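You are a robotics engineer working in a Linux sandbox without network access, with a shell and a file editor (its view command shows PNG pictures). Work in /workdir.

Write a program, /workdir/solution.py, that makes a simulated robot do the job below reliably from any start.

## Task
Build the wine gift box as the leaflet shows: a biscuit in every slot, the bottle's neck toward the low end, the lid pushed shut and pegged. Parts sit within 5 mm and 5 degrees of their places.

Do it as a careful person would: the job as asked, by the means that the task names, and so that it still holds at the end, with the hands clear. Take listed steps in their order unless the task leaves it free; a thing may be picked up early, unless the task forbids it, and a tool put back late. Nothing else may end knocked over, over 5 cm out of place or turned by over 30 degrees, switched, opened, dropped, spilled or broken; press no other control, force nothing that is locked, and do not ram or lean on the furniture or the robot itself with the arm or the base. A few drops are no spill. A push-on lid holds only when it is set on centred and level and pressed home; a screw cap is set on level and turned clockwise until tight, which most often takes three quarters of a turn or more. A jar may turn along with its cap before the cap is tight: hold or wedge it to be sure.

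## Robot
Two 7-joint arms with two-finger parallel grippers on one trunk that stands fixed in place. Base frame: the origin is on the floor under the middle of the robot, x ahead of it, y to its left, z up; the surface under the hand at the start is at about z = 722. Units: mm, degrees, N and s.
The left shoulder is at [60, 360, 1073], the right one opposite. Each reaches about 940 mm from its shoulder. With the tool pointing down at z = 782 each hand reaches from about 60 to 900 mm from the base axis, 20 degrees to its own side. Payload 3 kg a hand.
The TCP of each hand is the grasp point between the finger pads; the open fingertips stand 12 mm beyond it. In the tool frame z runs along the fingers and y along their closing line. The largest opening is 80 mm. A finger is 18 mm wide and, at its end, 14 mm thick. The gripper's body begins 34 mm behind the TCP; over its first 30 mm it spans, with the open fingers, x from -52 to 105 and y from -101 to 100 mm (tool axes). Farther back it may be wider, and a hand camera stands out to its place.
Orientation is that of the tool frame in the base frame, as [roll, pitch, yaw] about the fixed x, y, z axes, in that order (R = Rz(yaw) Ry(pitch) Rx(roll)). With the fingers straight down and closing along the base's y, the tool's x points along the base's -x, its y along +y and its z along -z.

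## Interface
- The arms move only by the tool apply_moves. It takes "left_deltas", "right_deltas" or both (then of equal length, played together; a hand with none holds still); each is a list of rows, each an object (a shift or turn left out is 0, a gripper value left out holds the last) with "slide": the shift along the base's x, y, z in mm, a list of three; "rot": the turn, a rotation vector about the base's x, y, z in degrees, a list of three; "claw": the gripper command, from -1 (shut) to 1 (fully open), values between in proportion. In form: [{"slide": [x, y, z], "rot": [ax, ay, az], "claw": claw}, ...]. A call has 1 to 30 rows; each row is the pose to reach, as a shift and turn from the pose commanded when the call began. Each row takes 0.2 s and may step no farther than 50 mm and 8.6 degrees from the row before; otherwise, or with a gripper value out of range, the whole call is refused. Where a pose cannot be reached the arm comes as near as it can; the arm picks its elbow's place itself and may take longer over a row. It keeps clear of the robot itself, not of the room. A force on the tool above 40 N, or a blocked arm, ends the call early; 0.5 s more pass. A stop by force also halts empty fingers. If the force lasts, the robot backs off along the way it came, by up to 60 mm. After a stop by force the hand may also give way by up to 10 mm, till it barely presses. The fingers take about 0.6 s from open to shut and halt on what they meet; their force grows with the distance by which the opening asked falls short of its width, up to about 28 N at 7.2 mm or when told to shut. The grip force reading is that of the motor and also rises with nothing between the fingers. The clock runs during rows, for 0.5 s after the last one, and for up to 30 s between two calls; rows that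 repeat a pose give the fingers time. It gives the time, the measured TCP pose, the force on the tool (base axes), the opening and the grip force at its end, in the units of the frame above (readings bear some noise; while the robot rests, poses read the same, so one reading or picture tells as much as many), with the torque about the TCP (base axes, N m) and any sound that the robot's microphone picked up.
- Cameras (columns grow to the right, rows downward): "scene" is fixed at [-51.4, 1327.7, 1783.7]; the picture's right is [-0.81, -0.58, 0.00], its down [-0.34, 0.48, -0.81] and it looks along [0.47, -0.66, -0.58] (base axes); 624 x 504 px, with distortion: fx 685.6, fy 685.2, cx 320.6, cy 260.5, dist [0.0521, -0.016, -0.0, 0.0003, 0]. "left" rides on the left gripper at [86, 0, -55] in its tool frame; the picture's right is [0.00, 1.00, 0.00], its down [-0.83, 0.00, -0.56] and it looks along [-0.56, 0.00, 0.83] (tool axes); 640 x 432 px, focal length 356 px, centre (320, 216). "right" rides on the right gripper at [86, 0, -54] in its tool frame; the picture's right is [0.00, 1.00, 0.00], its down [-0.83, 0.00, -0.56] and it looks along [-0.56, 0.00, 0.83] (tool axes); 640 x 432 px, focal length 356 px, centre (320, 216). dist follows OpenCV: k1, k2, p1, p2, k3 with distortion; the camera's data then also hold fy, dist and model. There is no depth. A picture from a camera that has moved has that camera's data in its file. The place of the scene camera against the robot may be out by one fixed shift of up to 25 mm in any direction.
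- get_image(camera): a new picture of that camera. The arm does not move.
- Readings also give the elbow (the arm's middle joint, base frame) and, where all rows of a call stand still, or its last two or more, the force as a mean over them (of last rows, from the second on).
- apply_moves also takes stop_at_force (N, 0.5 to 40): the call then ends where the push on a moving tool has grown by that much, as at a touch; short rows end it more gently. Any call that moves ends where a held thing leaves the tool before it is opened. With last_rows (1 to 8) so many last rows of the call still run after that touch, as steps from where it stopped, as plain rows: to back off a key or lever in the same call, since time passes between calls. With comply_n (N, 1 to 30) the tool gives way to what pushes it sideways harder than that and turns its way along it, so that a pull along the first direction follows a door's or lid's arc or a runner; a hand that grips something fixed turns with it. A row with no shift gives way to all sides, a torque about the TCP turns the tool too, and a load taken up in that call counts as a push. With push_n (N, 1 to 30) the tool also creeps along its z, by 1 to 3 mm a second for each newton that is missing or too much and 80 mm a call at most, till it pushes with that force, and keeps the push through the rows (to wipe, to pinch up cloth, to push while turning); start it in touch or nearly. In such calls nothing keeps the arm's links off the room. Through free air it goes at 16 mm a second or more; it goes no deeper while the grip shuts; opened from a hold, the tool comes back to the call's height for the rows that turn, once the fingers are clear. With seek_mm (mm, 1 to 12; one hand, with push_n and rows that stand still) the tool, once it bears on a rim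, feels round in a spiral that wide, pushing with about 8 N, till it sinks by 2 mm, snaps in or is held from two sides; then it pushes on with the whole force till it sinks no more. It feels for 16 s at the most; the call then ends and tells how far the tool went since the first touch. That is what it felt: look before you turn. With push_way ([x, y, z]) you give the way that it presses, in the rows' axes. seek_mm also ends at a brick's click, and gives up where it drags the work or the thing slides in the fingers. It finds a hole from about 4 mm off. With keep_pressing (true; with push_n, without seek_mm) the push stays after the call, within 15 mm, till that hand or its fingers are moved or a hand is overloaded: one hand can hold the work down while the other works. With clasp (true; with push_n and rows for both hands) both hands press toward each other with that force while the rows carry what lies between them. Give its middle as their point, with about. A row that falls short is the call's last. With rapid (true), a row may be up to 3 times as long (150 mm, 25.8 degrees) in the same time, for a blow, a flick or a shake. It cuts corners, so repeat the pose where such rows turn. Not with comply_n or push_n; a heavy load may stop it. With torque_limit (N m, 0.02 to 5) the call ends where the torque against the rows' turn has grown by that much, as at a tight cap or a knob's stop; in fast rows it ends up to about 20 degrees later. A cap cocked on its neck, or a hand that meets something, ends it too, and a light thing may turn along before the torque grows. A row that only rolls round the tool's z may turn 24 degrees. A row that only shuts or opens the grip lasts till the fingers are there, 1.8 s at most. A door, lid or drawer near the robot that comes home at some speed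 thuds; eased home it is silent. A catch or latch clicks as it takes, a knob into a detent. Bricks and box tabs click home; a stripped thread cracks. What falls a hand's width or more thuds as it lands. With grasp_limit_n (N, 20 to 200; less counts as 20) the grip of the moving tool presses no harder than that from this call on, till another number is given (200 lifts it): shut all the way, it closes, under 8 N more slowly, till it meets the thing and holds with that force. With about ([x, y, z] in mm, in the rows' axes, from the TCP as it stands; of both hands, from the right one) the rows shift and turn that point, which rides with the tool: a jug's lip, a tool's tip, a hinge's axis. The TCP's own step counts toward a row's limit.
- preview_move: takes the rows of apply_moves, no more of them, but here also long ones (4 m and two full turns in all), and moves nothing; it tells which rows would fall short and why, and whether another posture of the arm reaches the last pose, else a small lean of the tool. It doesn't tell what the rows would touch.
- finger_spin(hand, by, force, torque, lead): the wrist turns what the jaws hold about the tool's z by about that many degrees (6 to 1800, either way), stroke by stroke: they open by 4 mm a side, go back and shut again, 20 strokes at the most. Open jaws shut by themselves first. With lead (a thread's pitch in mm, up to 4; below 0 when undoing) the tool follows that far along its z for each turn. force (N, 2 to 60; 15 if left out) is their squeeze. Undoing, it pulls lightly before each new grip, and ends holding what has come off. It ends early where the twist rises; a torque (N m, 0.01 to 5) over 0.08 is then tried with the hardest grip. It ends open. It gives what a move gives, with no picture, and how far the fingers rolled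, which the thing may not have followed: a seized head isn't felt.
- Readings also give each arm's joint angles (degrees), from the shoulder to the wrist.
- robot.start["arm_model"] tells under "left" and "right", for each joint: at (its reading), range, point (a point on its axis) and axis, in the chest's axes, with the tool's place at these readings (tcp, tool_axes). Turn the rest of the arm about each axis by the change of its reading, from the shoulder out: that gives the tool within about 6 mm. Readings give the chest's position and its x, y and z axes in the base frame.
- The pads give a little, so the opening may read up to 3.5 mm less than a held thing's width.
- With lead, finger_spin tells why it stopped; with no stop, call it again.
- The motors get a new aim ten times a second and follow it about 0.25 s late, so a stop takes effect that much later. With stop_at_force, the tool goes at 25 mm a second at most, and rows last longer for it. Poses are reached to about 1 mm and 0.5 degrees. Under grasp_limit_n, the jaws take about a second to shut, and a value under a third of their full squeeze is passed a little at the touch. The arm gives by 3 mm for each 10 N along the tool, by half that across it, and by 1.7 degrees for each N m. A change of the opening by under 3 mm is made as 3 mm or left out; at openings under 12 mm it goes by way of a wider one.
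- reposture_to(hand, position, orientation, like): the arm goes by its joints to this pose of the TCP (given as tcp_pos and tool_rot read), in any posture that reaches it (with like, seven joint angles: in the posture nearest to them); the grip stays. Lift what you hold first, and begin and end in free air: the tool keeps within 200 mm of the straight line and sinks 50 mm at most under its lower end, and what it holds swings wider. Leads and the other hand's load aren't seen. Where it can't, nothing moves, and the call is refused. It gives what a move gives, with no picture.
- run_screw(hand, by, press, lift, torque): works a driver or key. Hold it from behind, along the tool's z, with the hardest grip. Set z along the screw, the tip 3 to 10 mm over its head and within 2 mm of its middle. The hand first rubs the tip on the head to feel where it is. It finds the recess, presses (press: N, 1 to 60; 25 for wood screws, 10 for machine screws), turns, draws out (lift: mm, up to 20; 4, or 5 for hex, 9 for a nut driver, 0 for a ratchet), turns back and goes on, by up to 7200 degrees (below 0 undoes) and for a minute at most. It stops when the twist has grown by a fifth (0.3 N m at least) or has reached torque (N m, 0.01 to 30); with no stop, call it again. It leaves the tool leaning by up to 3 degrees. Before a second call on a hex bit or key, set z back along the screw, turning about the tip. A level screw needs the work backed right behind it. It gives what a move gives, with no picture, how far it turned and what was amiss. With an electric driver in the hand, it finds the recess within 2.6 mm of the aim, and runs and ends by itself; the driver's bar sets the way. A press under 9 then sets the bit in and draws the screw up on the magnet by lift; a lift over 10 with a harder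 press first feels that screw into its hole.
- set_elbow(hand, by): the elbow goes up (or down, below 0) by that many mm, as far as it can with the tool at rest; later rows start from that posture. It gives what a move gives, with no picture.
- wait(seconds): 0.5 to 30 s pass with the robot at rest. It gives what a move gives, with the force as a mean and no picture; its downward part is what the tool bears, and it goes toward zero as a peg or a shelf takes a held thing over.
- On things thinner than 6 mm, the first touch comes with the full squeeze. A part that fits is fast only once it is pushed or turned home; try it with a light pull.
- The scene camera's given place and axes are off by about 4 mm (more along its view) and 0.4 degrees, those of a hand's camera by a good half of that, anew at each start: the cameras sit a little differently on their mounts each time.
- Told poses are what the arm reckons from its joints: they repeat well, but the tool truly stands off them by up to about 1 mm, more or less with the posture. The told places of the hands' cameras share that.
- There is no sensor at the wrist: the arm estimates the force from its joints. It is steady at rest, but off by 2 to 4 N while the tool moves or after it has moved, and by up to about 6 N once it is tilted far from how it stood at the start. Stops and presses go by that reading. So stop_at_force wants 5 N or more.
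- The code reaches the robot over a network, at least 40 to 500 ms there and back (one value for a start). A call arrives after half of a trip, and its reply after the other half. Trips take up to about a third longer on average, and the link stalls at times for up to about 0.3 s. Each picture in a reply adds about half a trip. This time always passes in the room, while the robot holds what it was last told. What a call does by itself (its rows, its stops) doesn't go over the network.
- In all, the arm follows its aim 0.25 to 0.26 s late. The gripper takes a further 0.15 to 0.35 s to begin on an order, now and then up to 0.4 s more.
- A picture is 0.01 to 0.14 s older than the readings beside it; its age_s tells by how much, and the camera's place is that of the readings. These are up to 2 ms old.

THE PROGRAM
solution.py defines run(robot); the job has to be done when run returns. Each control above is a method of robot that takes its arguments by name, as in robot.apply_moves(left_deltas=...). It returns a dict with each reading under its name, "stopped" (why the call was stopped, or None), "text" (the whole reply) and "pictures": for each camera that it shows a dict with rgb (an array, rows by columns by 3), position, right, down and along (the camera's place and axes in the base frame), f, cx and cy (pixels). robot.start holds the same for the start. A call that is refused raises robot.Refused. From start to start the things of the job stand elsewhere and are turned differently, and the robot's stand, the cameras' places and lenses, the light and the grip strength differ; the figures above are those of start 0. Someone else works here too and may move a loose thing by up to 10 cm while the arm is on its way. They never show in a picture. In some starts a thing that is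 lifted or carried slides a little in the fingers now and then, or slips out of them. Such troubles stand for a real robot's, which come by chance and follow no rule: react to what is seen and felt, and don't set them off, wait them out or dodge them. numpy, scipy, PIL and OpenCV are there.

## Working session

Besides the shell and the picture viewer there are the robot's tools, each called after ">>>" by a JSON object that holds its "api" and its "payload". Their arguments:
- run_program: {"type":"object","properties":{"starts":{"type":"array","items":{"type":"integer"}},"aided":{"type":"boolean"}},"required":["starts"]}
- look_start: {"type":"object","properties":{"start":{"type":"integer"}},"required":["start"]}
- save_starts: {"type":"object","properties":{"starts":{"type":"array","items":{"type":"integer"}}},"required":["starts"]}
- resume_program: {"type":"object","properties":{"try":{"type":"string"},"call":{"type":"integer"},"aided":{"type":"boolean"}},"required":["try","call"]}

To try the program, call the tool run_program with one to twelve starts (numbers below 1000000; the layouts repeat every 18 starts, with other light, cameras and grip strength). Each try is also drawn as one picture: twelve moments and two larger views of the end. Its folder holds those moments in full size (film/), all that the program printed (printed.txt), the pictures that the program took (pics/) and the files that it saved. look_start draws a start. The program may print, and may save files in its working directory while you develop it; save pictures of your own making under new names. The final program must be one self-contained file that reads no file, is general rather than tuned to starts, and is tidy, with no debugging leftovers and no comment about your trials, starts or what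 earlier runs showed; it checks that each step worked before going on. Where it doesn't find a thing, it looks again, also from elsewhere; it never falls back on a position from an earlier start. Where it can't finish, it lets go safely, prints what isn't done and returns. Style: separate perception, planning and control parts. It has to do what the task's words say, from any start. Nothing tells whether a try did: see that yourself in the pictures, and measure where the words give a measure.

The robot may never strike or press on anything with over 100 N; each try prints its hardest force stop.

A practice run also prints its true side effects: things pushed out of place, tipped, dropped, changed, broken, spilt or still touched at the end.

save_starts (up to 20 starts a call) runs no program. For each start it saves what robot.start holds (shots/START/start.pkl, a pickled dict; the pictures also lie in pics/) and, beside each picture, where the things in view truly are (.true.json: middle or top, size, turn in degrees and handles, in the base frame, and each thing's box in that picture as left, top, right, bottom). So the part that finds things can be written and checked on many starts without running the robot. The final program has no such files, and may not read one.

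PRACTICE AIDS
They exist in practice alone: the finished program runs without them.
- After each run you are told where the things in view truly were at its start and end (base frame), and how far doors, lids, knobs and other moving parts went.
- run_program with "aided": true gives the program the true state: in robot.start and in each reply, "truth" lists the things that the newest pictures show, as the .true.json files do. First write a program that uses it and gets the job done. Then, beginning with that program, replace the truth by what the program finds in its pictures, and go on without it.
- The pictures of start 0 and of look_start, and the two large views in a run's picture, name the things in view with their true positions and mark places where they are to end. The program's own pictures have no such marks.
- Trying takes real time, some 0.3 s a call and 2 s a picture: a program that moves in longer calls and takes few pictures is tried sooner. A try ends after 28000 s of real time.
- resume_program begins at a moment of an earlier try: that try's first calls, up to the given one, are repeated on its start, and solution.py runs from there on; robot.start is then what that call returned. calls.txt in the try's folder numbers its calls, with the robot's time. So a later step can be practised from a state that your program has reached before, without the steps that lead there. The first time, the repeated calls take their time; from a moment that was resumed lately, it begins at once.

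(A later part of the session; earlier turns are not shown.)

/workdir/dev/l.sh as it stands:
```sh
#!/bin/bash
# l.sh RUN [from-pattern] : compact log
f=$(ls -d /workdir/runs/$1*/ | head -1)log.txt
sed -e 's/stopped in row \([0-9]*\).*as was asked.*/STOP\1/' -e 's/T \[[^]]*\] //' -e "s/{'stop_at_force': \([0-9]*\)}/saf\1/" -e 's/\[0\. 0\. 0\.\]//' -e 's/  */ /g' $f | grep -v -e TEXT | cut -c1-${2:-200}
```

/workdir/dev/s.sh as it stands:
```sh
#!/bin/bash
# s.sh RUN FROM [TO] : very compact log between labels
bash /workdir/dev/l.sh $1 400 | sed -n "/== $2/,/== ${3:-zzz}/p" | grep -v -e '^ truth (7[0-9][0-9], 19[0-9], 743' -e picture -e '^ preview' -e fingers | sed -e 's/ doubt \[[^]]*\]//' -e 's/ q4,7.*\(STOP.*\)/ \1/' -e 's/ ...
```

```bash
cd /workdir; cat dev/vis.py | head -60; for s in 38 40 41 42 43 46 48 49; do echo "=== $s"; cat runs/026_start$s/printed.txt | cut -c1-160; grep -e 'fit find' -e DROP runs/026_start$s/log.txt | tail -3 | sed 's/doubt \[[^]]*\]//' | cut -c1-150; done
```

```text
import sys,pickle,glob,time
for f in sorted(glob.glob('/workdir/src/[abc]_*.py')): exec(compile(open(f).read(),f,'exec'))
np.set_printoptions(suppress=True,precision=2,linewidth=200)
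NOM=np.eye(4); _a=np.radians(55.8); NOM[:3,:3]=np.array([[0,1,0],[-np.sin(_a),0,-np.cos(_a)],[-np.cos(_a),0,np.sin(_a)]]).T; NOM[:3,3]=86,0,-54.5
def toolof(r,h): return pose(*r[h+'_tcp_pos'],*r[h+'_tool_rot'])
def oldviews(path,hand='left'):
    out=[]
    for s in pickle.load(open(path,'rb')):
        if hand not in s['pictures']: continue
        p=s['pictures'][hand]
        if 'read' in s: T=toolof(s['read'],hand); out.append(View(p,T,inv(T)@camera_pose(p),s['read'][hand+'_finger_gap']))
        else: out.append(View(p,camera_pose(p)@inv(NOM),NOM,80))
    return out
def draw(view,items,sc=2,others=()):
    im=cv2.resize(view.rgb.astype(np.uint8),None,fx=sc,fy=sc,interpolation=cv2.INTER_CUBIC)
    for i,(sh,fr) in enumerate(items):
        p=Probe(view,sh,fr,[x for j,x in enumerate(items) if j!=i]+list(others),np.zeros(6))
        if not p.count: continue
        m,s=p.nearest(2.0)
        for uv,n,mm,ss in zip(p.pixels,p.normals,m,s):
            c=(0,255,0) if ss>.25 and abs(mm)<1 else (255,255,0) if ss>.25 else (255,0,0)
            t=np.array([-n[1],n[0]]); a=((uv+.5)*sc-.5-3*t)*16; b=((uv+.5)*sc-.5+3*t)*16
            cv2.line(im,tuple(int(x) for x in a),tuple(int(x) for x in b),c,1,cv2.LINE_AA,4)
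    return im
def save(ims,path='/tmp/m.png',cols=2):
    while len(ims)%cols: ims=ims+[ims[0]*0]
    cv2.imwrite(path,np.vstack([np.hstack(ims[i:i+cols]) for i in range(0,len(ims),cols)])[...,::-1])
def v6(T): return np.r_[T[:3,3],Rotation.from_matrix(T[:3,:3]).as_euler('xyz',degrees=True)]
KIT=dict(board=(BOARD,pose(725,190,734)),bottom=(BOTTOM,pose(800,190,752,yaw=-90)),s1=(SIDE,pose(725,385.5,734)),s2=(SIDE,pose(725,440.5,734)),tall=(TALL_END,pose(650,498,734)),low=(LOW_END,pose(800,498,734)),by=(BODY_YOKE,pose(650,555,734)),ny=(NECK_YOKE,pose(800,555,734)),bottle=(BOTTLE,pose(725,-25,769)),lid=(LID,pose(725,-145,748)),**{'b%d'%k:(BISCUIT,pose(675,135+34*k,749)) for k in range(6)})
def rest(n): return [v for k,v in KIT.items() if k!=n]
def views(run):
    S=pickle.load(open(glob.glob(f'/workdir/runs/{run}*/shots.pkl' if '_' not in run else f'/workdir/runs/{run}/shots.pkl')[0],'rb'))
    return [View(s['picture'],s['tool'],s['mount'],[(hand_shape(g,2),t) for g,t in s.get('hands',[(s['gap'],s['tool'])])]) for s in S],S
def checks(run): return {c['label']:c for c in pickle.load(open(glob.glob(f'/workdir/runs/{run}*/checks.pkl' if '_' not in run else f'/workdir/runs/{run}/checks.pkl')[0],'rb'))}
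def log(*a): print(*a)
=== 38
plan {'far side': [2.5], 'near side': [3.4, 5.4], 'tall end': [3.8], 'low end': [4.2]}
Trying again: the near side slipped out of the fingers.
Trying again: the far side slipped out of the fingers.
Trying again: the near side slipped out of the fingers.
The tall end is not where it should be.
Trying again: the tall end slipped out of the fingers.
Stopped: the tall end was not found. Not done: tall_end, low_end, body_yoke, neck_yoke, bottle, start_lid, shut_lid, peg.
real 870 calls 345 pictures 83
   fit find tall end [867.52 265.36 734.37   0.76  -0.44  89.1 ]  72/134
   fit find tall end [864.5  268.47 733.03  -3.16   0.62  90.  ]  52/100
   fit find tall end [642.32 501.69 733.48  21.67  -1.18  -0.55]  45/95
=== 40
plan {'far side': [4.8], 'near side': [5.9, 5.8], 'tall end': [3.8], 'low end': [1.6]}
Trying again: the near side slipped out of the fingers.
Trying again: the left hand was stopped: out of reach.
Trying again: the left hand was stopped: out of reach.
The near side is not where it should be.
The near side is not where it should be.
Trying again: the left hand was stopped: out of reach.
Stopped: the near side could not be put in its place. Not done: clear, pull, biscuit_1, biscuit_2, biscuit_3, biscuit_4, biscuit_5, biscuit_6, far_side, near_si
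real 777 calls 185 pictures 47
   fit find near side [704.1  566.46 722.07  -6.24   0.01   0.14]  154/298
   fit find near side [706.53 563.47 715.33   5.18  -0.89   0.1 ]  89/193
   fit find near side [704.94 569.14 721.73  -5.12   0.09   0.76]  157/293
=== 41
plan {'biscuit 1': [1.6], 'biscuit 2': [5.0], 'biscuit 3': [2.1], 'biscuit 4': [3.3], 'biscuit 5': [2.6], 'biscuit 6': [4.3]}
Trying again: the biscuit 1 slipped out of the fingers.
Trying again: the biscuit 2 slipped out of the fingers.
Stopped: there is no way to take the biscuit 2. Not done: biscuit_2, biscuit_3, biscuit_4, biscuit_5, biscuit_6, far_side, near_side, square, tall_end, low_end,
real 304 calls 123 pictures 29
   fit find biscuit 1 [677.39 134.83 749.34  -0.21  -0.32  -0.24]  32/32
   DROP biscuit 2 [777.22  54.45 772.03  -0.2    0.2    0.3 ]
   fit find biscuit 2 [714.15 132.07 745.07  -0.5   -0.01  90.08]  24/28
=== 42
plan {'biscuit 1': [3.1], 'biscuit 2': [3.5], 'biscuit 3': [2.9], 'biscuit 4': [4.0], 'biscuit 5': [1.8], 'biscuit 6': [4.7]}
Trying again: the biscuit 1 slipped out of the fingers.
The biscuit 1 is not where it should be.
The biscuit 1 is not where it should be.
Stopped: there is no way to take the biscuit 1. Not done: biscuit_1, biscuit_2, biscuit_3, biscuit_4, biscuit_5, biscuit_6, far_side, near_side, square, tall_en
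real 311 calls 121 pictures 29
   fit find biscuit 1 [674.99 131.3  748.04  -0.2   -0.07  -0.47]  23/32
   fit find biscuit 1 [675.05 132.19 748.22   0.3    0.12 177.45]  23/32
   fit find biscuit 1 [830.18 104.96 748.66 -11.64   0.04  90.47]  24/32
=== 43
plan {'bottle': [4.1], 'lid': [5.5], 'peg': [1.9]}
Trying again: the tall end slipped out of the fingers.
Stopped: there is no way to take the bottle. Not done: bottle, start_lid, shut_lid, peg.
real 1223 calls 505 pictures 160
   fit find tall end [673.19 470.86 734.98  -0.38   0.16 179.57]  114/122
=== 46
plan {'far side': [4.3], 'near side': [4.3, 3.4], 'tall end': [1.9], 'low end': [2.7]}
Trying again: the near side slipped out of the fingers.
Stopped: there is no way to take the near side. Not done: clear, pull, biscuit_1, biscuit_2, biscuit_3, biscuit_4, biscuit_5, biscuit_6, far_side, near_side, sq
real 237 calls 64 pictures 18
   DROP near side [717.27 434.97 863.    -0.2    0.2   -0.  ]
   fit find near side [725.34 460.13 731.93  -0.33  -0.17  -0.08]  99/139
=== 48
plan {'tall end': [5.3], 'low end': [5.2], 'body yoke': [3.6], 'neck yoke': [5.3], 'bottle': [4.3], 'lid': [2.4], 'peg': [5.3]}
Trying again: the tall end slipped out of the fingers.
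Trying again: the low end slipped out of the fingers.
Stopped: there is no way to take the low end. Not done: low_end, body_yoke, neck_yoke, bottle, start_lid, shut_lid, peg.
real 661 calls 312 pictures 83
   fit find tall end [700.37 439.23 733.72   0.19   0.06  -0.34]  124/137
   DROP low end [794.08 383.72 869.69   0.1    0.     0.  ]
   fit find low end [796.45 410.77 733.08   0.15   0.    -0.09]  126/137
=== 49
plan {'bottle': [4.7], 'lid': [5.1], 'peg': [5.3]}
Trying again: the bottle slipped out of the fingers.
Stopped: there is no way to take the bottle. Not done: bottle, start_lid, shut_lid, peg.
real 1091 calls 445 pictures 134
   fit find bottle [781.22 194.96 795.44  10.99   0.4  -90.65]  53/105
   fit find bottle [778.87 188.45 791.71  -0.01  -1.47 -89.12]  58/133
   fit find bottle [903.14 191.65 746.31  -0.01  -0.26  96.8 ]  53/81
```

```bash
cd /workdir; for d in runs/019* runs/02[0-6]*; do n=$(grep -c 'slipped out' $d/log.txt 2>/dev/null); m=$(grep -c DROP $d/log.txt 2>/dev/null); if [ "$n" != "$m" ]; then echo $d $n $m $(grep 'slipped out' $d/log.txt | sed 's/.*the \(.*\) slipped.*/\1;/'); fi; done; ls runs/026_start43; cat dev/st.py; bash dev/s.sh 026_start43 square tall_end 130 | grep -v -e 'fit register' | head -70
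```

```text
runs/019_start17 1 0 neck yoke;
runs/019_start8 1 0 biscuit 6;
runs/020_start8 1 0 near side;
runs/023_start21 1 0 biscuit 1;
runs/025_start29 1 0 far side;
runs/025_start33 2 0 far side; low end;
runs/025_start36 1 0 low end;
runs/026_start43 1 0 tall end;
calls.txt
checks.pkl
film
film.png
log.txt
pics
printed.txt
shots.pkl
solution.py
"""st.py RUN... : true poses (box frame) of the parts at the checkpoints"""
import sys,pickle,glob,numpy as np
def states(d):
    S=pickle.load(open(d+'/shots.pkl','rb')); C=pickle.load(open(d+'/checks.pkl','rb')); last={}
    out=[]; j=0
    for c in C:
        while j<len(S) and S[j]['call']<=c['call']:
            for t in S[j]['truth'] or []:
                n=t['name'].replace('box ','').replace('walnut ','').split()[-2:]; n=n[1] if n[1] in('side','bottom','bottle','lid','peg','biscuit','board') else n[0]
                if n=='side': n='far' if t['centre'][0]>790 else 'near'
                if n not in('biscuit','board') and 0<t['centre'][1]<340 and t['centre'][0]>700: last[n]=(*[int(v) for v in t['centre']],t['tilt'])
            j+=1
        out.append((c['label'],dict(last)))
    return out
for r in sys.argv[1:]:
  for d in sorted(glob.glob(f'/workdir/runs/{r}*')):
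    print(d.split('/')[-1]); prev={}
    for lab,st in states(d):
        ch={k:v for k,v in st.items() if prev.get(k)!=v}; prev=st
        if ch and 'bisc' not in lab and lab not in('survey','clear'): print('  ',lab,' '.join(f"{k}:{v[0]},{v[1]},{v[2]}"+(f"/{v[3]}" if v[3] else '') for k,v in ch.items()))
== square at call 246 t=390.5 real 518
grip tall end [650.81 497.96 819.38 0 0 -0.23]
#248 l n17 [-72.44 308.16 -27.86] [1.46 1.45 90.36] -0.07 -> [651.1 498.3 854.1] [-179.9 0.4 179.8] F [-0.9 0.1 0.9] gap 36.9 0.1
 fit tall end [-0.9 -0.45 -0.16 0 0 -0.17] 41/56
 truth (650, 498, 779, 0, 0) (800, 498, 771, 0, 0)
#250 l n2 [-0.9 -0.45 -19.16] [0 0.15 -0.17] -> [650.7 497.9 835.2] [-179.7 0 179.8] F [0.6 -0.9 -0.5] gap 36.9 0.0
#251 l n6 [0 0 -16.] [0.05 0 0 ] saf12 -> [650.9 497.6 819.3] [-179.8 -0.1 179.7] F [0.1 -0.5 1.1] gap 36.9 0.0
#252 l n1 [0 0 0.] -1.0 -> [650.6 497.8 818.9] [179.8 -0.2 179.8] F [0.4 0.8 0.9] gap 14.4 34.8
#253 l n2 [0 0 0.] -> [650.6 497.8 818.9] [179.7 -0.2 179.7] F [0.4 1. 1.1] gap 14.4 35.2
#254 l n6 [0 0 25.] -> [650.1 497.7 844.4] [179.8 -0.2 179.8] F [-0.8 0.6 -2.7] gap 14.4 34.6
#255 l n30 [131.4 -171.67 109.58] [0 0.2 -0.16] -> [683.8 454.4 953.6] F [-0.1 0.2 -1.1] gap 0.0 26.9stopped in row 17 (left hand)
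#256 l n6 [0 0 30.] -> [684.1 454.5 984.1] [179.8 -0.2 179.8] F [0.1 -0.2 -2.1] gap 0.0 27.0
#258 l n4 [-40.84 -7.19 -32.09] [-0.57 3.67 8.86] 1.0 -> [642.7 447. 951.6] [-179.9 -4.1 -171.1] F [1. 1.1 0.7] gap 79.8 0.0
#261 l n13 [11.19 -42.61 -4.3 ] [2.86 -4.3 49.97] 1.0 -> [654.1 404.1 947. ] [-179.9 0.9 -121.4] F [-0.6 -0.3 -1.1] gap 79.8 0.0
 fit find tall end [673.19 470.86 734.98 -0.38 0.16 179.57] 114/122
 truth (673, 471, 779, 0, 0) (800, 498, 771, 0, 0)
grip tall end [672.94 470.3 818.98 0.38 -0.16 -0.43]
#264 l n12 [18.79 65.7 -93.22] [-0.08 0.96 -59.08] -0.07 -> [673.1 470.1 853.9] [179.7 0 179.5] F [-1.1 -1.2 -0.8] gap 36.9 0.1
 fit tall end [-0.08 -0.18 -0.06 0 0 -0.02] 39/54
 truth (673, 471, 779, 0, 0) (800, 498, 771, 0, 0)
#266 l n2 [-0.09 -0.18 -19.06] [0 0 -0.02] -> [673.5 469.7 834.8] [179.7 0 179.5] F [-0.3 0.7 0.5] gap 36.9 0.0
#267 l n6 [0 0 -16.] saf12 -> [673.1 470.4 819.1] [179.7 0 179.5] F [-1.2 0.2 0.4] gap 36.9 0.1
#268 l n1 [0 0 0.] -1.0 -> [673. 470.5 819.2] [179.7 0 179.5] F [-1.2 0.5 0.7] gap 14.4 35.4
#269 l n2 [0 0 0.] -> [673. 470.5 819.2] [179.7 0 179.5] F [-1.2 0.5 0.7] gap 14.4 35.2
#270 l n6 [0 0 25.] -> [673.1 470.2 843.8] [179.7 0 179.5] F [-0.9 0.1 -2.7] gap 14.4 35.1
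#271 l n30 [107.9 -144.27 110.45] [-0.38 0.33 -0.12] -> [781.1 326. 954.2] [179.7 0.1 179.5] F [-1.5 1. -2. ] gap 14.4 35.0
 fit bottom [-0.12 -1.19 0.54 0 0 0.27] 131/167
#274 r n18 [262.46 468.63 -66.53] [30.67 -22.51 45.74] 1.0 -> [742.5 168.8 933.9] [179.6 37.2 -102.8] F [-0.6 -1.4 0.6] gap 80.2 0
 fit bottom [-1.09 -0.01 -0.07 0 0 -0.3 ] 130/165
 fit far side [0.81 -0.17 -0.08 -0.06 0.02 -0.06] 180/208
 truth (724, 191, 797, -90, 0) (834, 191, 797, 90, 0)
 fit near side [0.29 -0.06 -0.05 -0.05 -0.01 0.01] 73/81
 truth (724, 191, 797, -90, 0) (834, 191, 797, 90, 0)
 held [-0.51 0 -0.29 0 0.77 0 ] [0.14 0 0.1 0 0.16 0 ] 64/83
 truth (781, 326, 914, 0, 1) (800, 498, 771, 0, 0)
 aside -0.38 0.32
#277 l n3 [-1.51 1.6 0 ] [-0.06 -0.76 -0.03] -> [779.4 327. 954.2] [179.9 0.4 179.4] F [0.4 -1. -1.4] gap 14.4 35.1
#278 l n7 [0 0 -22.83] [0 0 0.] saf8 -> [779.3 327.3 931.9] [179.9 0.4 179.4] F [-1.6 0.2 0.4] gap 14.4 35.2
 fit bottom [0.67 -0.15 0.1 0 0 -0.16] 114/140
 fit far side [-0.05 -0.09 -0.07 0 -0.04 0.04] 181/195
 truth (724, 191, 797, -90, 0) (834, 191, 797, 90, 0)
 fit near side [-0.61 0 -0.05 0.03 0.01 -0.02] 67/77
 truth (724, 191, 797, -90, 0) (834, 191, 797, 90, 0)
 held [0.01 0 0.68 0 -0.58 0 ] [0.1 0 0.16 0 0.13 0 ] 54/83
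 truth (780, 328, 891, 0, 1) (800, 498, 771, 0, 0)
 aside -0.49 0.38
 miss [-0.47 -1.64 0.85 0.01 0.58 0.14]
#281 l n3 [-0.47 -1.64 0.85] [0.01 0.58 0.14] -> [778.8 326. 932.1] [-179.9 -0.1 179.4] F [-1.5 -0.4 0 ] gap 14.4 34.7
#282 l n7 [0 0 -10.] [0 0 -0.] saf8 -> [779.1 325.5 922.4] [-179.9 -0.1 179.4] F [-0.4 -0.6 -0.9] gap 14.4 35.1
 fit bottom [1.01 -0.22 0.11 0 0 -0.12] 116/132
 fit far side [-0.05 -0.01 -0.04 0.05 -0.01 0.02] 174/185
 truth (724, 191, 797, -90, 0) (834, 191, 797, 90, 0)
 fit near side [-0.01 -0.03 -0.04 -0.01 0.01 -0.02] 71/76
 truth (724, 191, 797, -90, 0) (834, 191, 797, 90, 0)
 held [0.26 0 -0.36 0 -0.04 0 ] [0.1 0 0.14 0 0.13 0 ] 55/82
 truth (779, 326, 882, 0, 1) (800, 498, 771, 0, 0)
 aside -0.45 0.39
 attempt tall_end 90.0 1 0.14 -0.45 -4.99 -0.1 0.13 -0.14 0.0 -4.7 -4.6 0 0 92.22
#285 l n3 [0.12 -0.38 0 ] [0 0.04 0.04] -> [779.2 325.5 922.4] [-179.9 -0.1 179.4] F [-0.5 -0.7 -1. ] gap 14.4 34.9
#286 l n16 [0 0 -69.85] [0 0 0.] saf8 -> [778.8 325.2 852.9] [-179.9 -0.1 179.4] F [-0.9 -0.2 -0.1] gap 14.4 34.7
 fit bottom [1.05 0.17 0.1 0 0 0.05] 58/81
 fit far side [-0.13 -0.05 0.05 -0.08 0 -0.02] 114/135
 truth (724, 191, 797, -90, 0) (834, 191, 797, 90, 0)
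 fit near side [0.01 -0.03 -0.02 -0.01 0.01 0.01] 54/70
 truth (724, 191, 797, -90, 0) (834, 191, 797, 90, 0)
 held [0 0 0.88 0 0.95 0 ] [0.13 0 0.13 0 0.18 0 ] 50/68
 truth (779, 326, 813, 0, 1) (800, 498, 771, 0, 0)
 aside 0.2 0.42
 miss [-0.04 -0.69 0.87 -0.01 -0.95 0.17]
#289 l n3 [-0.04 -0.69 0.87] [-0.01 -0.95 0.17] -> [778.9 324.2 853.9] [-179.8 0.9 179.9] F [-1.5 1.2 -0.5] gap 14.4 34.9
```

```bash
cd /workdir; python3 dev/st.py 026_start43; bash dev/s.sh 026_start43 tall_end bottle 120 | grep -e '^==' -e attempt -e STOP -e short -e seated -e '>>' -e grip -e 'stopped'
```

```text
026_start43
   pull bottom:778,190,743
   far_side bottom:779,190,743 far:834,191,797
   near_side near:724,191,797
   tall_end tall:780,325,797
   low_end low:779,55,789
   body_yoke near:724,193,797 body:779,264,772
   neck_yoke far:834,198,797 near:723,192,797 tall:779,325,797 body:779,267,772 neck:778,123,779
== tall_end at call 303 t=483.5 real 658
grip low end [800.81 497.36 803.38 0 0 -0.23]
 attempt low_end 90.0 1 0.14 -0.22 -5.59 0.2 -0.1 0.03 -0.6 -2.9 -6.2 0 0 95.13
 attempt low_end 10.5 1 0.24 -0.69 -5.61 -0.2 -0.03 0.05 -0.6 -6.7 -5.7 0 0 93.22
 short 2.0 lowest 0.0
 fit seated low end [0.49 -0.48 0.5 0.13 -0.05 -0.08] 78/116
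== low_end at call 340 t=543.1 real 753
grip body yoke [618.04 555.09 776.38 0 0 -0.23]
 attempt body_yoke 90.0 1 -0.34 -0.1 -5.13 -0.2 -0.05 -0.03 -0.2 -5.3 -5.4 0 0 92.65
 attempt body_yoke 75.3 1 -0.08 -0.3 -7.76 -0.2 0.05 -0.02 -0.7 -7.7 -7.7 0 0 92.63
 short -0.8 lowest 18.5
 fit seated body yoke [0.83 0.53 0.88 -0.07 0.05 0.13] 44/48
== body_yoke at call 378 t=604.6 real 829
grip neck yoke [774.5 554.46 793.99 0 12. -0.23]
 attempt neck_yoke 90.0 1 -0.57 0.19 -5.78 -0.1 0.25 0.16 -0.7 -5.9 -5.3 0 0 93.27
#408 l n28 [0.03 2.84 -9.26] [-6. 0.14 0.02] saf13 -> [752.5 116.8 886.2] F [0.3 -1.3 -1.9] gap 8.0 35.0 STOP25
 attempt neck_yoke 75.3 0 1.24 0.2 0.66 3.33 0.08 0.02 8.2 0.6 0.7 0 0 93.34
 attempt neck_yoke 75.3 0 1.45 -0.59 0.97 0.1 -0.14 0.11 7.8 1.1 0.9 0.0 0.0 93.31
#423 l n28 [0.12 2.77 -9.26] [-5.98 0.18 0.22] saf13 -> [751.2 121. 886.9] F [-0.8 0.6 0.4] gap 8.0 35.1 STOP27
 attempt neck_yoke 75.3 0 0.98 1.11 1.31 1.28 0.04 0.19 8.1 1.3 1.3 -0.2 0.18 95.31
 attempt neck_yoke 75.3 0 1.14 -0.33 -5.66 0.3 -0.66 -0.02 1.1 2.0 -7.4 0.03 -0.38 99.32
 attempt neck_yoke 75.3 0 1.98 0.44 -5.29 0.1 -0.64 -0.06 1.3 1.9 -7.7 0.28 0.37 101.29
 attempt neck_yoke 75.3 0 -4.15 3.55 2.36 3.02 -0.42 0.05 9.6 2.7 2.0 -0.53 -0.09 102.8
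 attempt neck_yoke 75.3 0 -2.56 2.65 2.44 3.21 -0.38 -0.07 9.4 2.8 2.1 0.51 -0.32 98.14
 attempt neck_yoke 75.3 0 -3.47 4.7 1.26 4.52 -0.26 0.21 8.3 1.5 1.0 -0.17 0.64 94.92
 attempt neck_yoke 75.3 0 -3.5 4.21 1.58 5.47 -0.54 -0.03 8.5 2.0 1.1 -0.33 -0.63 94.63
 attempt neck_yoke 75.3 0 -3.56 4.29 1.76 4.8 -0.16 -0.13 9.2 1.9 1.6 0.72 0.26 94.36
#478 l n28 [1.03 2.39 -9.26] [-5.33 -0.32 -0.01] saf13 -> [750.9 120.2 886.3] F [0.5 1.6 -0.5] gap 8.0 34.9 STOP24
 attempt neck_yoke 75.3 0 -1.27 3.75 0.54 4.24 -0.04 0.2 7.4 0.6 0.5 -0.75 0.31 94.1
 attempt neck_yoke 75.3 0 -0.63 1.62 1.08 5.98 -0.32 -0.06 8.4 1.4 0.8 0.36 -0.77 94.14
#490 l n28 [0.6 2.86 -9.26] [-5.99 -0.34 0.03] saf13 -> [752.6 119.9 885.8] F [-0.5 -0.4 0.6] gap 8.0 34.8 STOP26
 attempt neck_yoke 75.3 0 0.21 1.73 -0.29 2.64 0.46 0.18 7.1 -0.7 0.1 0.27 0.85 94.12
 attempt neck_yoke 75.3 1 0.05 -0.88 -7.46 -0.1 -0.29 0.07 -0.5 -7.1 -7.9 -0.81 -0.47 93.88
 short -0.5 lowest 2.5
 fit seated neck yoke [-0.56 0.14 0.35 -0.06 -0.33 -0.08] 37/43
== neck_yoke at call 504 t=814.7 real 1220
>> Stopped: there is no way to take the bottle. Not done: bottle, start_lid, shut_lid, peg.
```

```bash
cd /workdir; bash dev/s.sh 026_start43 body_yoke neck_yoke 150 | sed -n '10,95p' | grep -v -e 'truth (7[0-9][0-9], 2' | cut -c1-130
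```

```text
#386 l n6 [0 0 25.] -> [773.7 553.3 819.4] [-179.8 -12. 179.5] F [0.1 -0.1 -1. ] gap 8.0 35.1
#387 l n30 [-11.91 -229.52 109.09] [0 0 -0.6] -> [762.2 324.4 928.5] [-179.9 -11.9 179.1] F [-1.5 2.6 -0.7] gap 8.0 35.2
#388 l n20 [-10.59 -204.02 -0.79] [0 0 -0.53] -> [751.3 120.2 927.4] [-179.9 -12. 178.2] F [-0.9 1.5 -1.6] gap 8.0 35.4
 fit bottom [-0.39 0.51 0.5 0 0 0.05] 200/280
#391 r n14 [259.4 262.93 -67.02] [30.44 -22.75 44.79] 1.0 -> [739.4 -37. 932.8] [-179.9 37. -103.5] F [0.6 -2.2 -0.2] gap 80.2 0.0
 fit bottom [0.04 -0.01 0.03 0 0 0 ] 202/280
 fit register [-2.89 -0.51 -1.34 -0.06 0.08 0.34] 273/353
 fit far side [0.01 0.11 -0.19 0.17 -0.11 -0.03] 183/193
 truth (724, 193, 797, -90, 0) (834, 191, 797, 90, 0)
 fit near side [0.31 0.22 0.08 0.17 -0.02 0 ] 149/164
 truth (724, 193, 797, -90, 0) (834, 191, 797, 90, 0)
 held [0.2 0 0.01 0 0.16 0 ] [0.13 0 0.11 0 0.17 0 ] 56/71
 aside -0.25 0.44
#394 l n3 [0.8 0.31 0 ] [0 -0.16 0.12] -> [752.4 120.4 927.3] [-179.9 -12. 178.2] F [-1.8 0.9 -1.4] gap 8.0 35.2
#395 l n7 [0 0 -22.5] [0 0 0.1] saf8 -> [752.3 120.4 904.5] [-179.9 -12. 178.7] F [-0.5 0.5 1. ] gap 8.0 34.5
 fit bottom [0.19 0.22 0.12 0 0 0.03] 187/260
 fit register [-0.04 -0.06 0.06 -0.03 0 0.04] 229/305
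 fit far side [-0.06 -0.02 -0.02 0.01 -0.04 0.02] 135/140
 truth (724, 193, 797, -90, 0) (834, 191, 797, 90, 0)
 fit near side [0.1 0.04 0.02 0.05 -0.02 0 ] 147/163
 truth (724, 193, 797, -90, 0) (834, 191, 797, 90, 0)
 held [-0.95 0 -0.2 0 0.08 0 ] [0.13 0 0.13 0 0.17 0 ] 60/71
 aside -0.14 0.45
 miss [-0.7 -0.34 0.09 0 -0.08 0 ]
#398 l n3 [-0.7 -0.34 0.09] [0 -0.08 0 ] -> [751.3 120.2 904.8] [-179.9 -12. 178.7] F [-0.7 0.6 0.5] gap 8.0 35.2
#399 l n7 [0 0 -10.] saf8 -> [751.1 120.2 894.8] [-179.9 -12. 178.7] F [-0.2 -0.2 1.3] gap 8.0 35.0
 fit bottom [-0.06 0.22 0.01 0 0 0.01] 169/245
 fit register [-0.05 -0.07 -0.01 -0.06 -0.02 0.01] 223/293
 fit far side [-0.07 0.02 0 0.08 -0.01 -0.01] 128/136
 truth (724, 193, 797, -90, 0) (834, 191, 797, 90, 0)
 fit near side [0.06 0.02 0.02 0.05 -0.02 0.01] 137/158
 truth (724, 193, 797, -90, 0) (834, 191, 797, 90, 0)
 held [-0.03 0 -0.15 0 0.09 0 ] [0.15 0 0.17 0 0.21 0 ] 57/69
 aside -0.11 0.45
 attempt neck_yoke 90.0 1 -0.57 0.19 -5.78 -0.1 0.25 0.16 -0.7 -5.9 -5.3 0 0 93.27
#402 l n3 [-0.07 0.2 0 ] [0 -0.09 -0.06] -> [751.1 120.4 895.1] [-180 -11.5 178.8] F [-1.1 -0.1 -0.9] gap 8.0 35.3
#403 l n1 [0 0 -4.95] [0 0 -0.05] saf8 -> [750.9 120.4 889.8] [-180 -11.6 178.8] F [-0.7 -0.3 -0.1] gap 8.0 34.8
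 fit bottom [-0.12 -0.09 -0.14 0 0 0.17] 160/239
 fit register [-0.23 0.03 0.05 -0.02 0.04 -0.02] 227/293
 fit far side [-0.06 0.06 0.01 0.04 -0.02 0.02] 126/135
 truth (724, 193, 797, -90, 0) (834, 191, 797, 90, 0)
 fit near side [0.14 0.04 0.07 0.05 -0.02 -0.01] 137/155
 truth (724, 193, 797, -90, 0) (834, 191, 797, 90, 0)
 held [-0.04 0 0.24 0 -0.08 0 ] [0.13 0 0.14 0 0.18 0 ] 56/69
 aside -0.09 0.44
 miss [-0.1 -0.15 0.09 0 0.08 0.18]
#406 l n3 [-0.1 -0.15 0.09] [0 0.08 0.18] -> [751. 120.5 890.1] [-180 -11.5 178.8] F [-0.5 -0.2 -0.2] gap 8.0 35.0
#407 l n6 [-0.07 -2.86 -2.74] [6. -0.14 0 ] -> [750.9 117.3 887.3] [173.8 -11.8 180 ] F [-0.6 0.7 -0.8] gap 8.0 34.6
#408 l n28 [0.03 2.84 -9.26] [-6. 0.14 0.02] saf13 -> [752.5 116.8 886.2] F [0.3 -1.3 -1.9] gap 8.0 35.0 STOP25
 attempt neck_yoke 75.3 0 1.24 0.2 0.66 3.33 0.08 0.02 8.2 0.6 0.7 0 0 93.34
#409 l n4 [-1.25 3.23 4.4 ] [-3.33 -0.01 -0.02] -> [751.6 119.9 891.5] [-179.8 -11.5 178.6] F [-1.1 0.2 -0.2] gap 8.0 35.0
 fit bottom [-0.33 -0.01 0.16 0 0 0.16] 187/243
 fit register [0.23 0.17 -0.05 0.05 0 0.07] 221/291
 fit far side [-0.12 -0.07 0 -0.15 -0.05 0.06] 131/140
 truth (724, 193, 797, -90, 0) (834, 192, 797, 90, 0)
 fit near side [-0.44 0.05 -0.02 0.07 0 -0.01] 139/156
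 truth (724, 193, 797, -90, 0) (834, 192, 797, 90, 0)
 held [0.32 0 -0.25 0 0.2 0 ] [0.13 0 0.12 0 0.17 0 ] 55/71
 aside -0.11 0.43
 miss [0.26 0.55 -0.01 -0.01 -0.2 -0.41]
#412 l n3 [0.26 0.55 -0.01] [-0.01 -0.2 -0.41] -> [751.6 120 891.5] [-179.8 -11.5 178.6] F [-1.1 0.2 -0.6] gap 8.0 35.2
#413 l n6 [-0.09 -2.82 -2.74] [6. -0.18 -0.12] -> [751.8 117.8 888.4] [174.1 -11.1 179.5] F [-0.9 0.1 0 ] gap 8.0 35.3
#414 l n28 [0.06 2.81 -9.26] [-6. 0.3 0.02] saf13 -> [752.8 119.8 886.5] F [1.4 -1.5 11.7] gap 8.0 35.0
 attempt neck_yoke 75.3 0 1.45 -0.59 0.97 0.1 -0.14 0.11 7.8 1.1 0.9 0.0 0.0 93.31
#415 l n3 [-1.48 0.97 4.09] [-0.09 0.14 -0.11] -> [751.2 120.2 886.6] [180 -11.3 178.4] F [0.8 -2.2 4.2] gap 8.0 35.0
 fit bottom [-0.9 -0.6 0.31 0 0 -0.23] 106/221
 fit bottom [1.56 -2.03 2.24 0 0 0.25] 141/219
 fit register [0.71 -0.48 0.45 0.46 0.13 0.06] 187/281
 fit far side [0.9 -0.11 -0.13 0.04 -0.1 0.23] 106/121
 truth (723, 193, 797, -90, 1) (834, 192, 797, 90, 0)
 fit near side [0.44 0.09 -0.02 0.93 0.03 0.25] 99/146
 truth (723, 193, 797, -90, 1) (834, 192, 797, 90, 0)
 held [-1.51 0 -0.56 0 2.54 0 ] [0.16 0 0.2 0 0.26 0 ] 57/67
 aside -0.11 0.43
 miss [-2.08 -0.43 2.31 -0.06 -2.54 0.57]
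#418 l n3 [-2.08 -0.43 2.31] [-0.06 -2.54 0.57] -> [748.5 120.7 887.7] [-179.9 -8.9 178.8] F [0.8 -0.8 5. ] gap 8.0 35.1
 fit bottom [-0.77 -0.29 0.45 0 0 -0.32] 151/247
 fit register [-0.33 0.03 0.23 -0.2 0.01 -0.29] 196/279
 fit far side [0.01 -0.37 0.01 -0.13 -0.03 0.14] 125/139
 truth (723, 193, 797, -90, 1) (834, 192, 797, 90, 0)
```

```bash
cd /workdir; head -5 runs/026_start40/calls.txt | cut -c1-200; grep -B4 -A2 'out of reach' runs/026_start40/log.txt | cut -c1-260 | head -24; grep -h TEXT runs/*/log.txt | sed 's/[0-9.]\+/N/g' | sort | uniq -c | sort -rn | cut -c1-330 | head -20; grep -h 'preview' runs/02*/log.txt | sed 's/[0-9.]\+/N/g' | sort | uniq -c | sort -rn | head -5
```

```text
1 3.3 s apply_moves
2 6.2 s apply_moves
3 6.4 s get_image
4 10.4 s apply_moves
5 10.6 s get_image
#102 t318.6 l n1 [0. 0. 0.] [0. 0. 0.] -1.0  -> [705.4 570.1 811.6] lag [ 1.  -3.2  3.5] [177.1   0.6 179.3] F [-2. -6.  8.] T [-0.61  0.19  0.21] gap 24.4 29.2 q4,7 97.3 -20.8  
#103 t319.7 l n2 [0. 0. 0.] [0. 0. 0.]   -> [705.5 570.3 811.6] lag [ 1.1 -3.   3.5] [177.2   0.6 179.3] F [-1.8 -5.6  8. ] T [-0.64  0.2   0.21] gap 24.4 29.4 q4,7 97.2 -20.8  
#104 t322.1 l n1 [0. 0. 0.] [0. 0. 0.] -0.012499999999999956  -> [705.5 569.6 815.3] lag [0. 0. 0.] [178.1   0.6 179.7] F [0.2 1.6 0.3] T [-0.15 -0.1   0.15] gap 39.4 0.1 q4,7 97.2 -21.1  
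#105 t323.8 l n5 [-1.12  3.69 32.82] [ 1.79  0.09 -0.46]   -> [702.8 577.  840.5] lag [0. 0. 0.] [174.5   0.6 178.9] F [0.3 1.6 0.5] T [-0.26  0.18  0.04] gap 39.4 0.0 q4,7 98.9 -19.4  
>> Trying again: the left hand was stopped: out of reach.
#106 t325.7 l n6 [ 0.  0. 30.] [0. 0. 0.]   -> [703.5 576.7 870.4] lag [ 0.7 -0.3 -0.1] [174.5   0.6 178.9] F [ 0.   1.4 -0.4] T [-0.31 -0.08 -0.02] gap 39.4 0.1 q4,7 99.0 -19.3  
#108 t328.2 l n7 [-35.5  -10.26  79.53] [-6.17  3.71 20.04] 1.0  -> [667.4 566.7 949.8] lag [ 0.1 -0.  -0.2] [-180.    -4.2 -161.5] F [0.4 0.6 0.1] T [0.08 0.09 0.05] gap 79.2 0.1 q4,7 100.6 -4.5  
--
#121 t373.2 l n1 [0. 0. 0.] [0. 0. 0.] -1.0  -> [709.6 569.9 813.7] lag [ 2.1 -2.6  3.8] [-179.6    0.  -179.9] F [-1.3 -4.5  5.5] T [-0.71  0.02  0.03] gap 22.3 28.9 q4,7 94.7 -23.1  
#122 t374.3 l n2 [0. 0. 0.] [0. 0. 0.]   -> [709.6 569.8 813.7] lag [ 2.1 -2.7  3.8] [-179.6    0.  -179.9] F [-0.8 -4.3  5.6] T [-0.75  0.04 -0.01] gap 22.3 29.0 q4,7 94.7 -23.1  
#123 t376.8 l n1 [0. 0. 0.] [0. 0. 0.] -0.012499999999999956  -> [710.1 566.3 816.6] lag [0. 0. 0.] [-178.4    0.1  180. ] F [ 0.1  1.3 -1.2] T [-0.26  0.07  0.28] gap 39.7 0.1 q4,7 94.6 -23.7  
#124 t378.5 l n5 [-2.55  6.2  33.34] [2.06 0.14 0.07]   -> [706.1 578.8 843. ] lag [0. 0. 0.] [ 177.5   -0.3 -179.9] F [ 0.1  0.5 -1.3] T [-0.2  -0.06  0.05] gap 39.7 0.1 q4,7 96.1 -21.3  
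>> Trying again: the left hand was stopped: out of reach.
#125 t380.4 l n6 [ 0.  0. 30.] [0. 0. 0.]   -> [705.7 579.2 873.1] lag [-0.4  0.4  0.1] [ 177.5   -0.3 -179.9] F [-0.2  0.4 -1. ] T [-0.09 -0.02  0.01] gap 39.7 0.1 q4,7 96.3 -21.1  
#127 t382.9 l n7 [-36.55 -17.04  77.03] [-3.07  3.27 18.31] 1.0  -> [669.3 561.6 950.2] lag [-0.2 -0.2  0.2] [-180.    -3.8 -161.6] F [ 0.8 -0.4  0.2] T [-0.02  0.08  0.14] gap 79.8 0.1 q4,7 101.0 -4.4  
--
#181 t537.8 l n1 [0. 0. 0.] [0. 0. 0.] -1.0  -> [706.5 573.8 805.9] lag [ 1.6 -2.2  4.5] [-174.1    0.  -179.4] F [ 1.4 -4.7 10. ] T [-0.58  0.36  0.23] gap 24.4 28.8 q4,7 92.8 -29.7  
#182 t538.9 l n2 [0. 0. 0.] [0. 0. 0.]   -> [706.5 573.8 806. ] lag [ 1.6 -2.2  4.6] [-174.1    0.  -179.4] F [ 0.9 -4.7 10.1] T [-0.58  0.3   0.23] gap 24.4 29.1 q4,7 92.8 -29.7  
#183 t541.5 l n1 [0. 0. 0.] [0. 0. 0.] -0.012499999999999956  -> [708.2 572.1 811.3] lag [0. 0. 0.] [-172.6    0.2 -179.4] F [-0.1  0.5  0.9] T [0.1  0.07 0.26] gap 40.0 0.1 q4,7 92.4 -30.4  
#184 t543.2 l n5 [-3.32  3.9  30.1 ] [2.27 0.31 0.16]   -> [700.9 580.5 830.4] lag [0. 0. 0.] [-176.9   -0.4 -179.3] F [-0.2 -0.3 -0.6] T [-0.01  0.09 -0.06] gap 40.0 0.0 q4,7 95.0 -27.7  
>> Trying again: the left hand was stopped: out of reach.
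>> Stopped: the near side could not be put in its place. Not done: clear, pull, biscuit_1, biscuit_2, biscuit_3, biscuit_4, biscuit_5, biscuit_6, far_side, near_side, square, tall_end, low_end, body_yoke, neck_yoke, bottle, start_lid, shut_lid, peg.
#185 t546.7 l n13 [-220.9 -160.5  169.6] [ 3.1  -0.38 -0.71]   -> [ 480.   419.9 1000.1] lag [ 0.  -0.1  0.1] [-180.    -0.1 -179.5] F [0.7 1.5 0. ] T [-0.1   0.04  0.33] gap 40.0 0.0 q4,7 147.0 -4.5  
    522    TEXT left joints allow a turn about the tool's z of: [N, -N] | stopped in row N (left hand): the force on the tool changed by as much as was asked; the commanded pose now lies on the row's line, as far along as the tool got
      8    TEXT left joints allow a turn about the tool's z of: [N, -N] | stopped in row N (left hand): the held thing left the tool; the commanded pose is now the measured one
      3    TEXT left joints allow a turn about the tool's z of: [N, -N] | heard: thud | stopped in row N (left hand): the held thing left the tool; the commanded pose is now the measured one
      1    TEXT right joints allow a turn about the tool's z of: [N, -N] | stopped in row N (right hand): the force on the tool changed by as much as was asked; the commanded pose now lies on the row's line, as far along as the tool got
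      1    TEXT left joints allow a turn about the tool's z of: [N, -N] | the left tool went since the first touch: [N, N, -N] | stopped in row N (left hand): it sank and bears again, or is held from two sides; the commanded pose is now the measured one
      1    TEXT left joints allow a turn about the tool's z of: [N, -N] | the left tool went since the first touch: [-N, -N, -N] | stopped in row N (left hand): it sank and bears again, or is held from two sides; the commanded pose is now the measured one
      1    TEXT left joints allow a turn about the tool's z of: [N, -N] | stops so far: N, the hardest at N N | stopped in row N (left hand): the force on the tool passed its limit at N N (the readings are from after the stop); the commanded pose is now the measured one
      8    preview right hand would fall short: row N (row N: the arm would meet the other arm; short by N mm and N degrees; no clear posture re
      7    preview right hand would fall short: row N, N, N, N, N (row N: the arm would meet the other arm; short by N mm and N degrees; no cl
      2    preview right hand would fall short: row N, N, N, N, N, N, N (row N: the arm would meet the other arm; short by N mm and N degrees; 
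      2    preview right hand would fall short: row N (row N: the arm would meet the other arm; short by N mm and N degrees; no clear posture rea
      1    preview left hand would fall short: row N, N (row N: the arm is stretched; short by N mm and N degrees; no clear posture reaches the l
```

```bash
cd /workdir; grep -h -i -o -e '.\{0,120\}commanded pose.\{0,80\}' runs/*/printed.txt runs/00*/log.txt runs/01*/log.txt 2>/dev/null | sed 's/[0-9.]\+/N/g' | sort | uniq -c | sort -rn | cut -c1-260 | head -12; grep -h -i -o '.\{0,100\}\(fell short\|short of\|short by\|not reach\).\{0,140\}' runs/*/printed.txt | grep -v would | sed 's/[0-9.]\+/N/g' | sort | uniq -c | sort -rn | head
```

```text
    189 opped in row N (left hand): the force on the tool passed its limit at N N (the readings are from after the stop); the commanded pose is now the measured one
     46 tool's z of: [N, -N] | stopped in row N (left hand): the force on the tool changed by as much as was asked; the commanded pose now lies on the row's line, as far along as the tool got
     34 N] gap N N qN,N N N stopped in row N (left hand): the force on the tool changed by as much as was asked; the commanded pose now lies on the row's line, as far along as the tool got 
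     13  gap N N qN,N N -N stopped in row N (left hand): the force on the tool changed by as much as was asked; the commanded pose now lies on the row's line, as far along as the tool got 
      8 ] gap N N qN N qN N stopped in row N (left hand): the force on the tool changed by as much as was asked; the commanded pose now lies on the row's line, as far along as the tool got 
      7  tool's z of: [N, -N] | stopped in row N (left hand): the force on the tool changed by as much as was asked; the commanded pose now lies on the row's line, as far along as the tool got
      4  ] gap N N qN,N N N stopped in row N (left hand): the force on the tool changed by as much as was asked; the commanded pose now lies on the row's line, as far along as the tool got 
      3 s allow a turn about the tool's z of: [N, -N] | stopped in row N (left hand): the held thing left the tool; the commanded pose is now the measured one
      2 topped in row N (left hand): the force on the tool passed its limit at N N (the readings are from after the stop); the commanded pose is now the measured one
      1 topped in row N (left hand): the force on the tool passed its limit at N N (the readings are from after the stop); the commanded pose is now the measured one 
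      1 irst touch: [-N, -N, -N] | stopped in row N (left hand): it sank and bears again, or is held from two sides; the commanded pose is now the measured one
      1 gap N N qN N qN -N stopped in row N (left hand): the force on the tool changed by as much as was asked; the commanded pose now lies on the row's line, as far along as the tool got 
```

```bash
cd /workdir; cp -r src old/src_ctx6; cat > solution.py <<'EOF'
def run(robot):
    def show(r):
        print([l for l in r['text'].splitlines() if not l.startswith(('left_j','left_e','right_','chest','left_t','left_w','left_f'))], r['stopped'], r['left_tcp_pos'], [k for k in r if not k.startswith(('left_','right_'))])
    show(robot.apply_moves(left_deltas=[{"slide":[25*k,0,0]} for k in range(1,25)]))
    show(robot.apply_moves(left_deltas=[{"slide":[-10*k,0,0]} for k in range(1,11)]))
    show(robot.apply_moves(left_deltas=[{"rot":[0,0,8*k]} for k in range(1,28)]))
    show(robot.apply_moves(left_deltas=[{"rot":[0,0,0]} for k in range(1,3)]))
EOF
```

```text
(no output)
```

>>> {"api": "run_program", "payload": {"starts": [0], "aided": true}}

```text
start 0: the program ran to its end; ended at 14 s after 4 calls; force stops 0; side effects: none; picture: runs/027_start0/film.png
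truly, at the start (base frame, mm): beech biscuit middle [675.0, 305.0, 749.0], turned 0.0 degrees; beech biscuit middle [675.0, 271.0, 749.0], turned 0.0 degrees; beech biscuit middle [675.0, 237.0, 749.0], turned 0.0 degrees; beech biscuit middle [675.0, 203.0, 749.0], turned 0.0 degrees; beech biscuit middle [675.0, 169.0, 749.0], turned 0.0 degrees; beech biscuit middle [675.0, 135.0, 749.0], turned 0.0 degrees; trimmed box side middle [725.0, 384.0, 779.0], turned 0.0 degrees; trimmed box side middle [725.0, 439.0, 779.0], turned 0.0 degrees; tall box end middle [650.0, 498.0, 779.0], turned 0.0 degrees; low box end middle [800.0, 498.0, 771.0], turned 0.0 degrees; walnut body yoke middle [650.0, 555.0, 754.0], turned 0.0 degrees; walnut neck yoke middle [800.0, 555.0, 761.0], turned 0.0 degrees; small wine bottle middle [725.0, -25.0, 769.0], turned 0.0 degrees; thin pine lid middle [725.0, -145.0, 759.0], turned 0.0 degrees; red lid peg middle [673.0, 56.0, 750.0], turned 46.0 degrees; gift box parts board middle [725.0, 190.0, 743.0], turned -90.0 degrees
truly, at the end (base frame, mm): beech biscuit middle [675.0, 305.0, 749.0], turned 0.0 degrees; beech biscuit middle [675.0, 271.0, 749.0], turned 0.0 degrees; beech biscuit middle [675.0, 237.0, 749.0], turned 0.0 degrees; beech biscuit middle [675.0, 203.0, 749.0], turned 0.0 degrees; beech biscuit middle [675.0, 169.0, 749.0], turned 0.0 degrees; beech biscuit middle [675.0, 135.0, 749.0], turned 0.0 degrees; trimmed box side middle [725.0, 384.0, 779.0], turned 0.0 degrees; trimmed box side middle [725.0, 439.0, 779.0], turned 0.0 degrees; tall box end middle [650.0, 498.0, 779.0], turned 0.0 degrees; low box end middle [800.0, 498.0, 771.0], turned 0.0 degrees; walnut body yoke middle [650.0, 555.0, 754.0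], turned 0.0 degrees; walnut neck yoke middle [800.0, 555.0, 761.0], turned 0.0 degrees; small wine bottle middle [725.0, -25.0, 769.0], turned 0.0 degrees; thin pine lid middle [725.0, -145.0, 759.0], turned 0.0 degrees; red lid peg middle [673.0, 56.0, 750.0], turned 46.0 degrees; slotted box bottom middle [800.0, 190.0, 743.0], turned -90.0 degrees
['time: 3.6', 'left hand out of reach, approached as far as the arm can: row 14 (row 14: the arm is stretched; short by 12.0 mm and 0.0 degrees)', "left joints allow a turn about the tool's z of: [210.0, -120.0]"] None [856.8, 420.3, 976.5] ['stopped', 'text', 'time', 'left hand out of reach, approached as far as the arm can', "left joints allow a turn about the tool's z of", 'chest position', 'chest axes', 'truth', 'pictures']
['time: 6.3', "left joints allow a turn about the tool's z of: [220.0, -130.0]"] None [756.0, 421.2, 975.4] ['stopped', 'text', 'time', "left joints allow a turn about the tool's z of", 'chest position', 'chest axes', 'truth', 'pictures']
['time: 11.8', 'left hand out of reach, approached as far as the arm can: row 20 (row 20: joint 7 at its end (1 is at the shoulder); short by 0.0 mm and 3.0 degrees)', "left joints allow a turn about the tool's z of: [330.0, 0.0]"] None [756.0, 421.3, 976.2] ['stopped', 'text', 'time', 'left hand out of reach, approached as far as the arm can', "left joints allow a turn about the tool's z of", 'chest position', 'chest axes', 'truth', 'pictures']
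['time: 13.7', 'left_mean force: [-0.25, -0.1, 0.27]', "left joints allow a turn about the tool's z of: [330.0, 0.0]"] None [756.5, 420.6, 975.7] ['stopped', 'text', 'time', "left joints allow a turn about the tool's z of", 'chest position', 'chest axes', 'truth', 'pictures']
```

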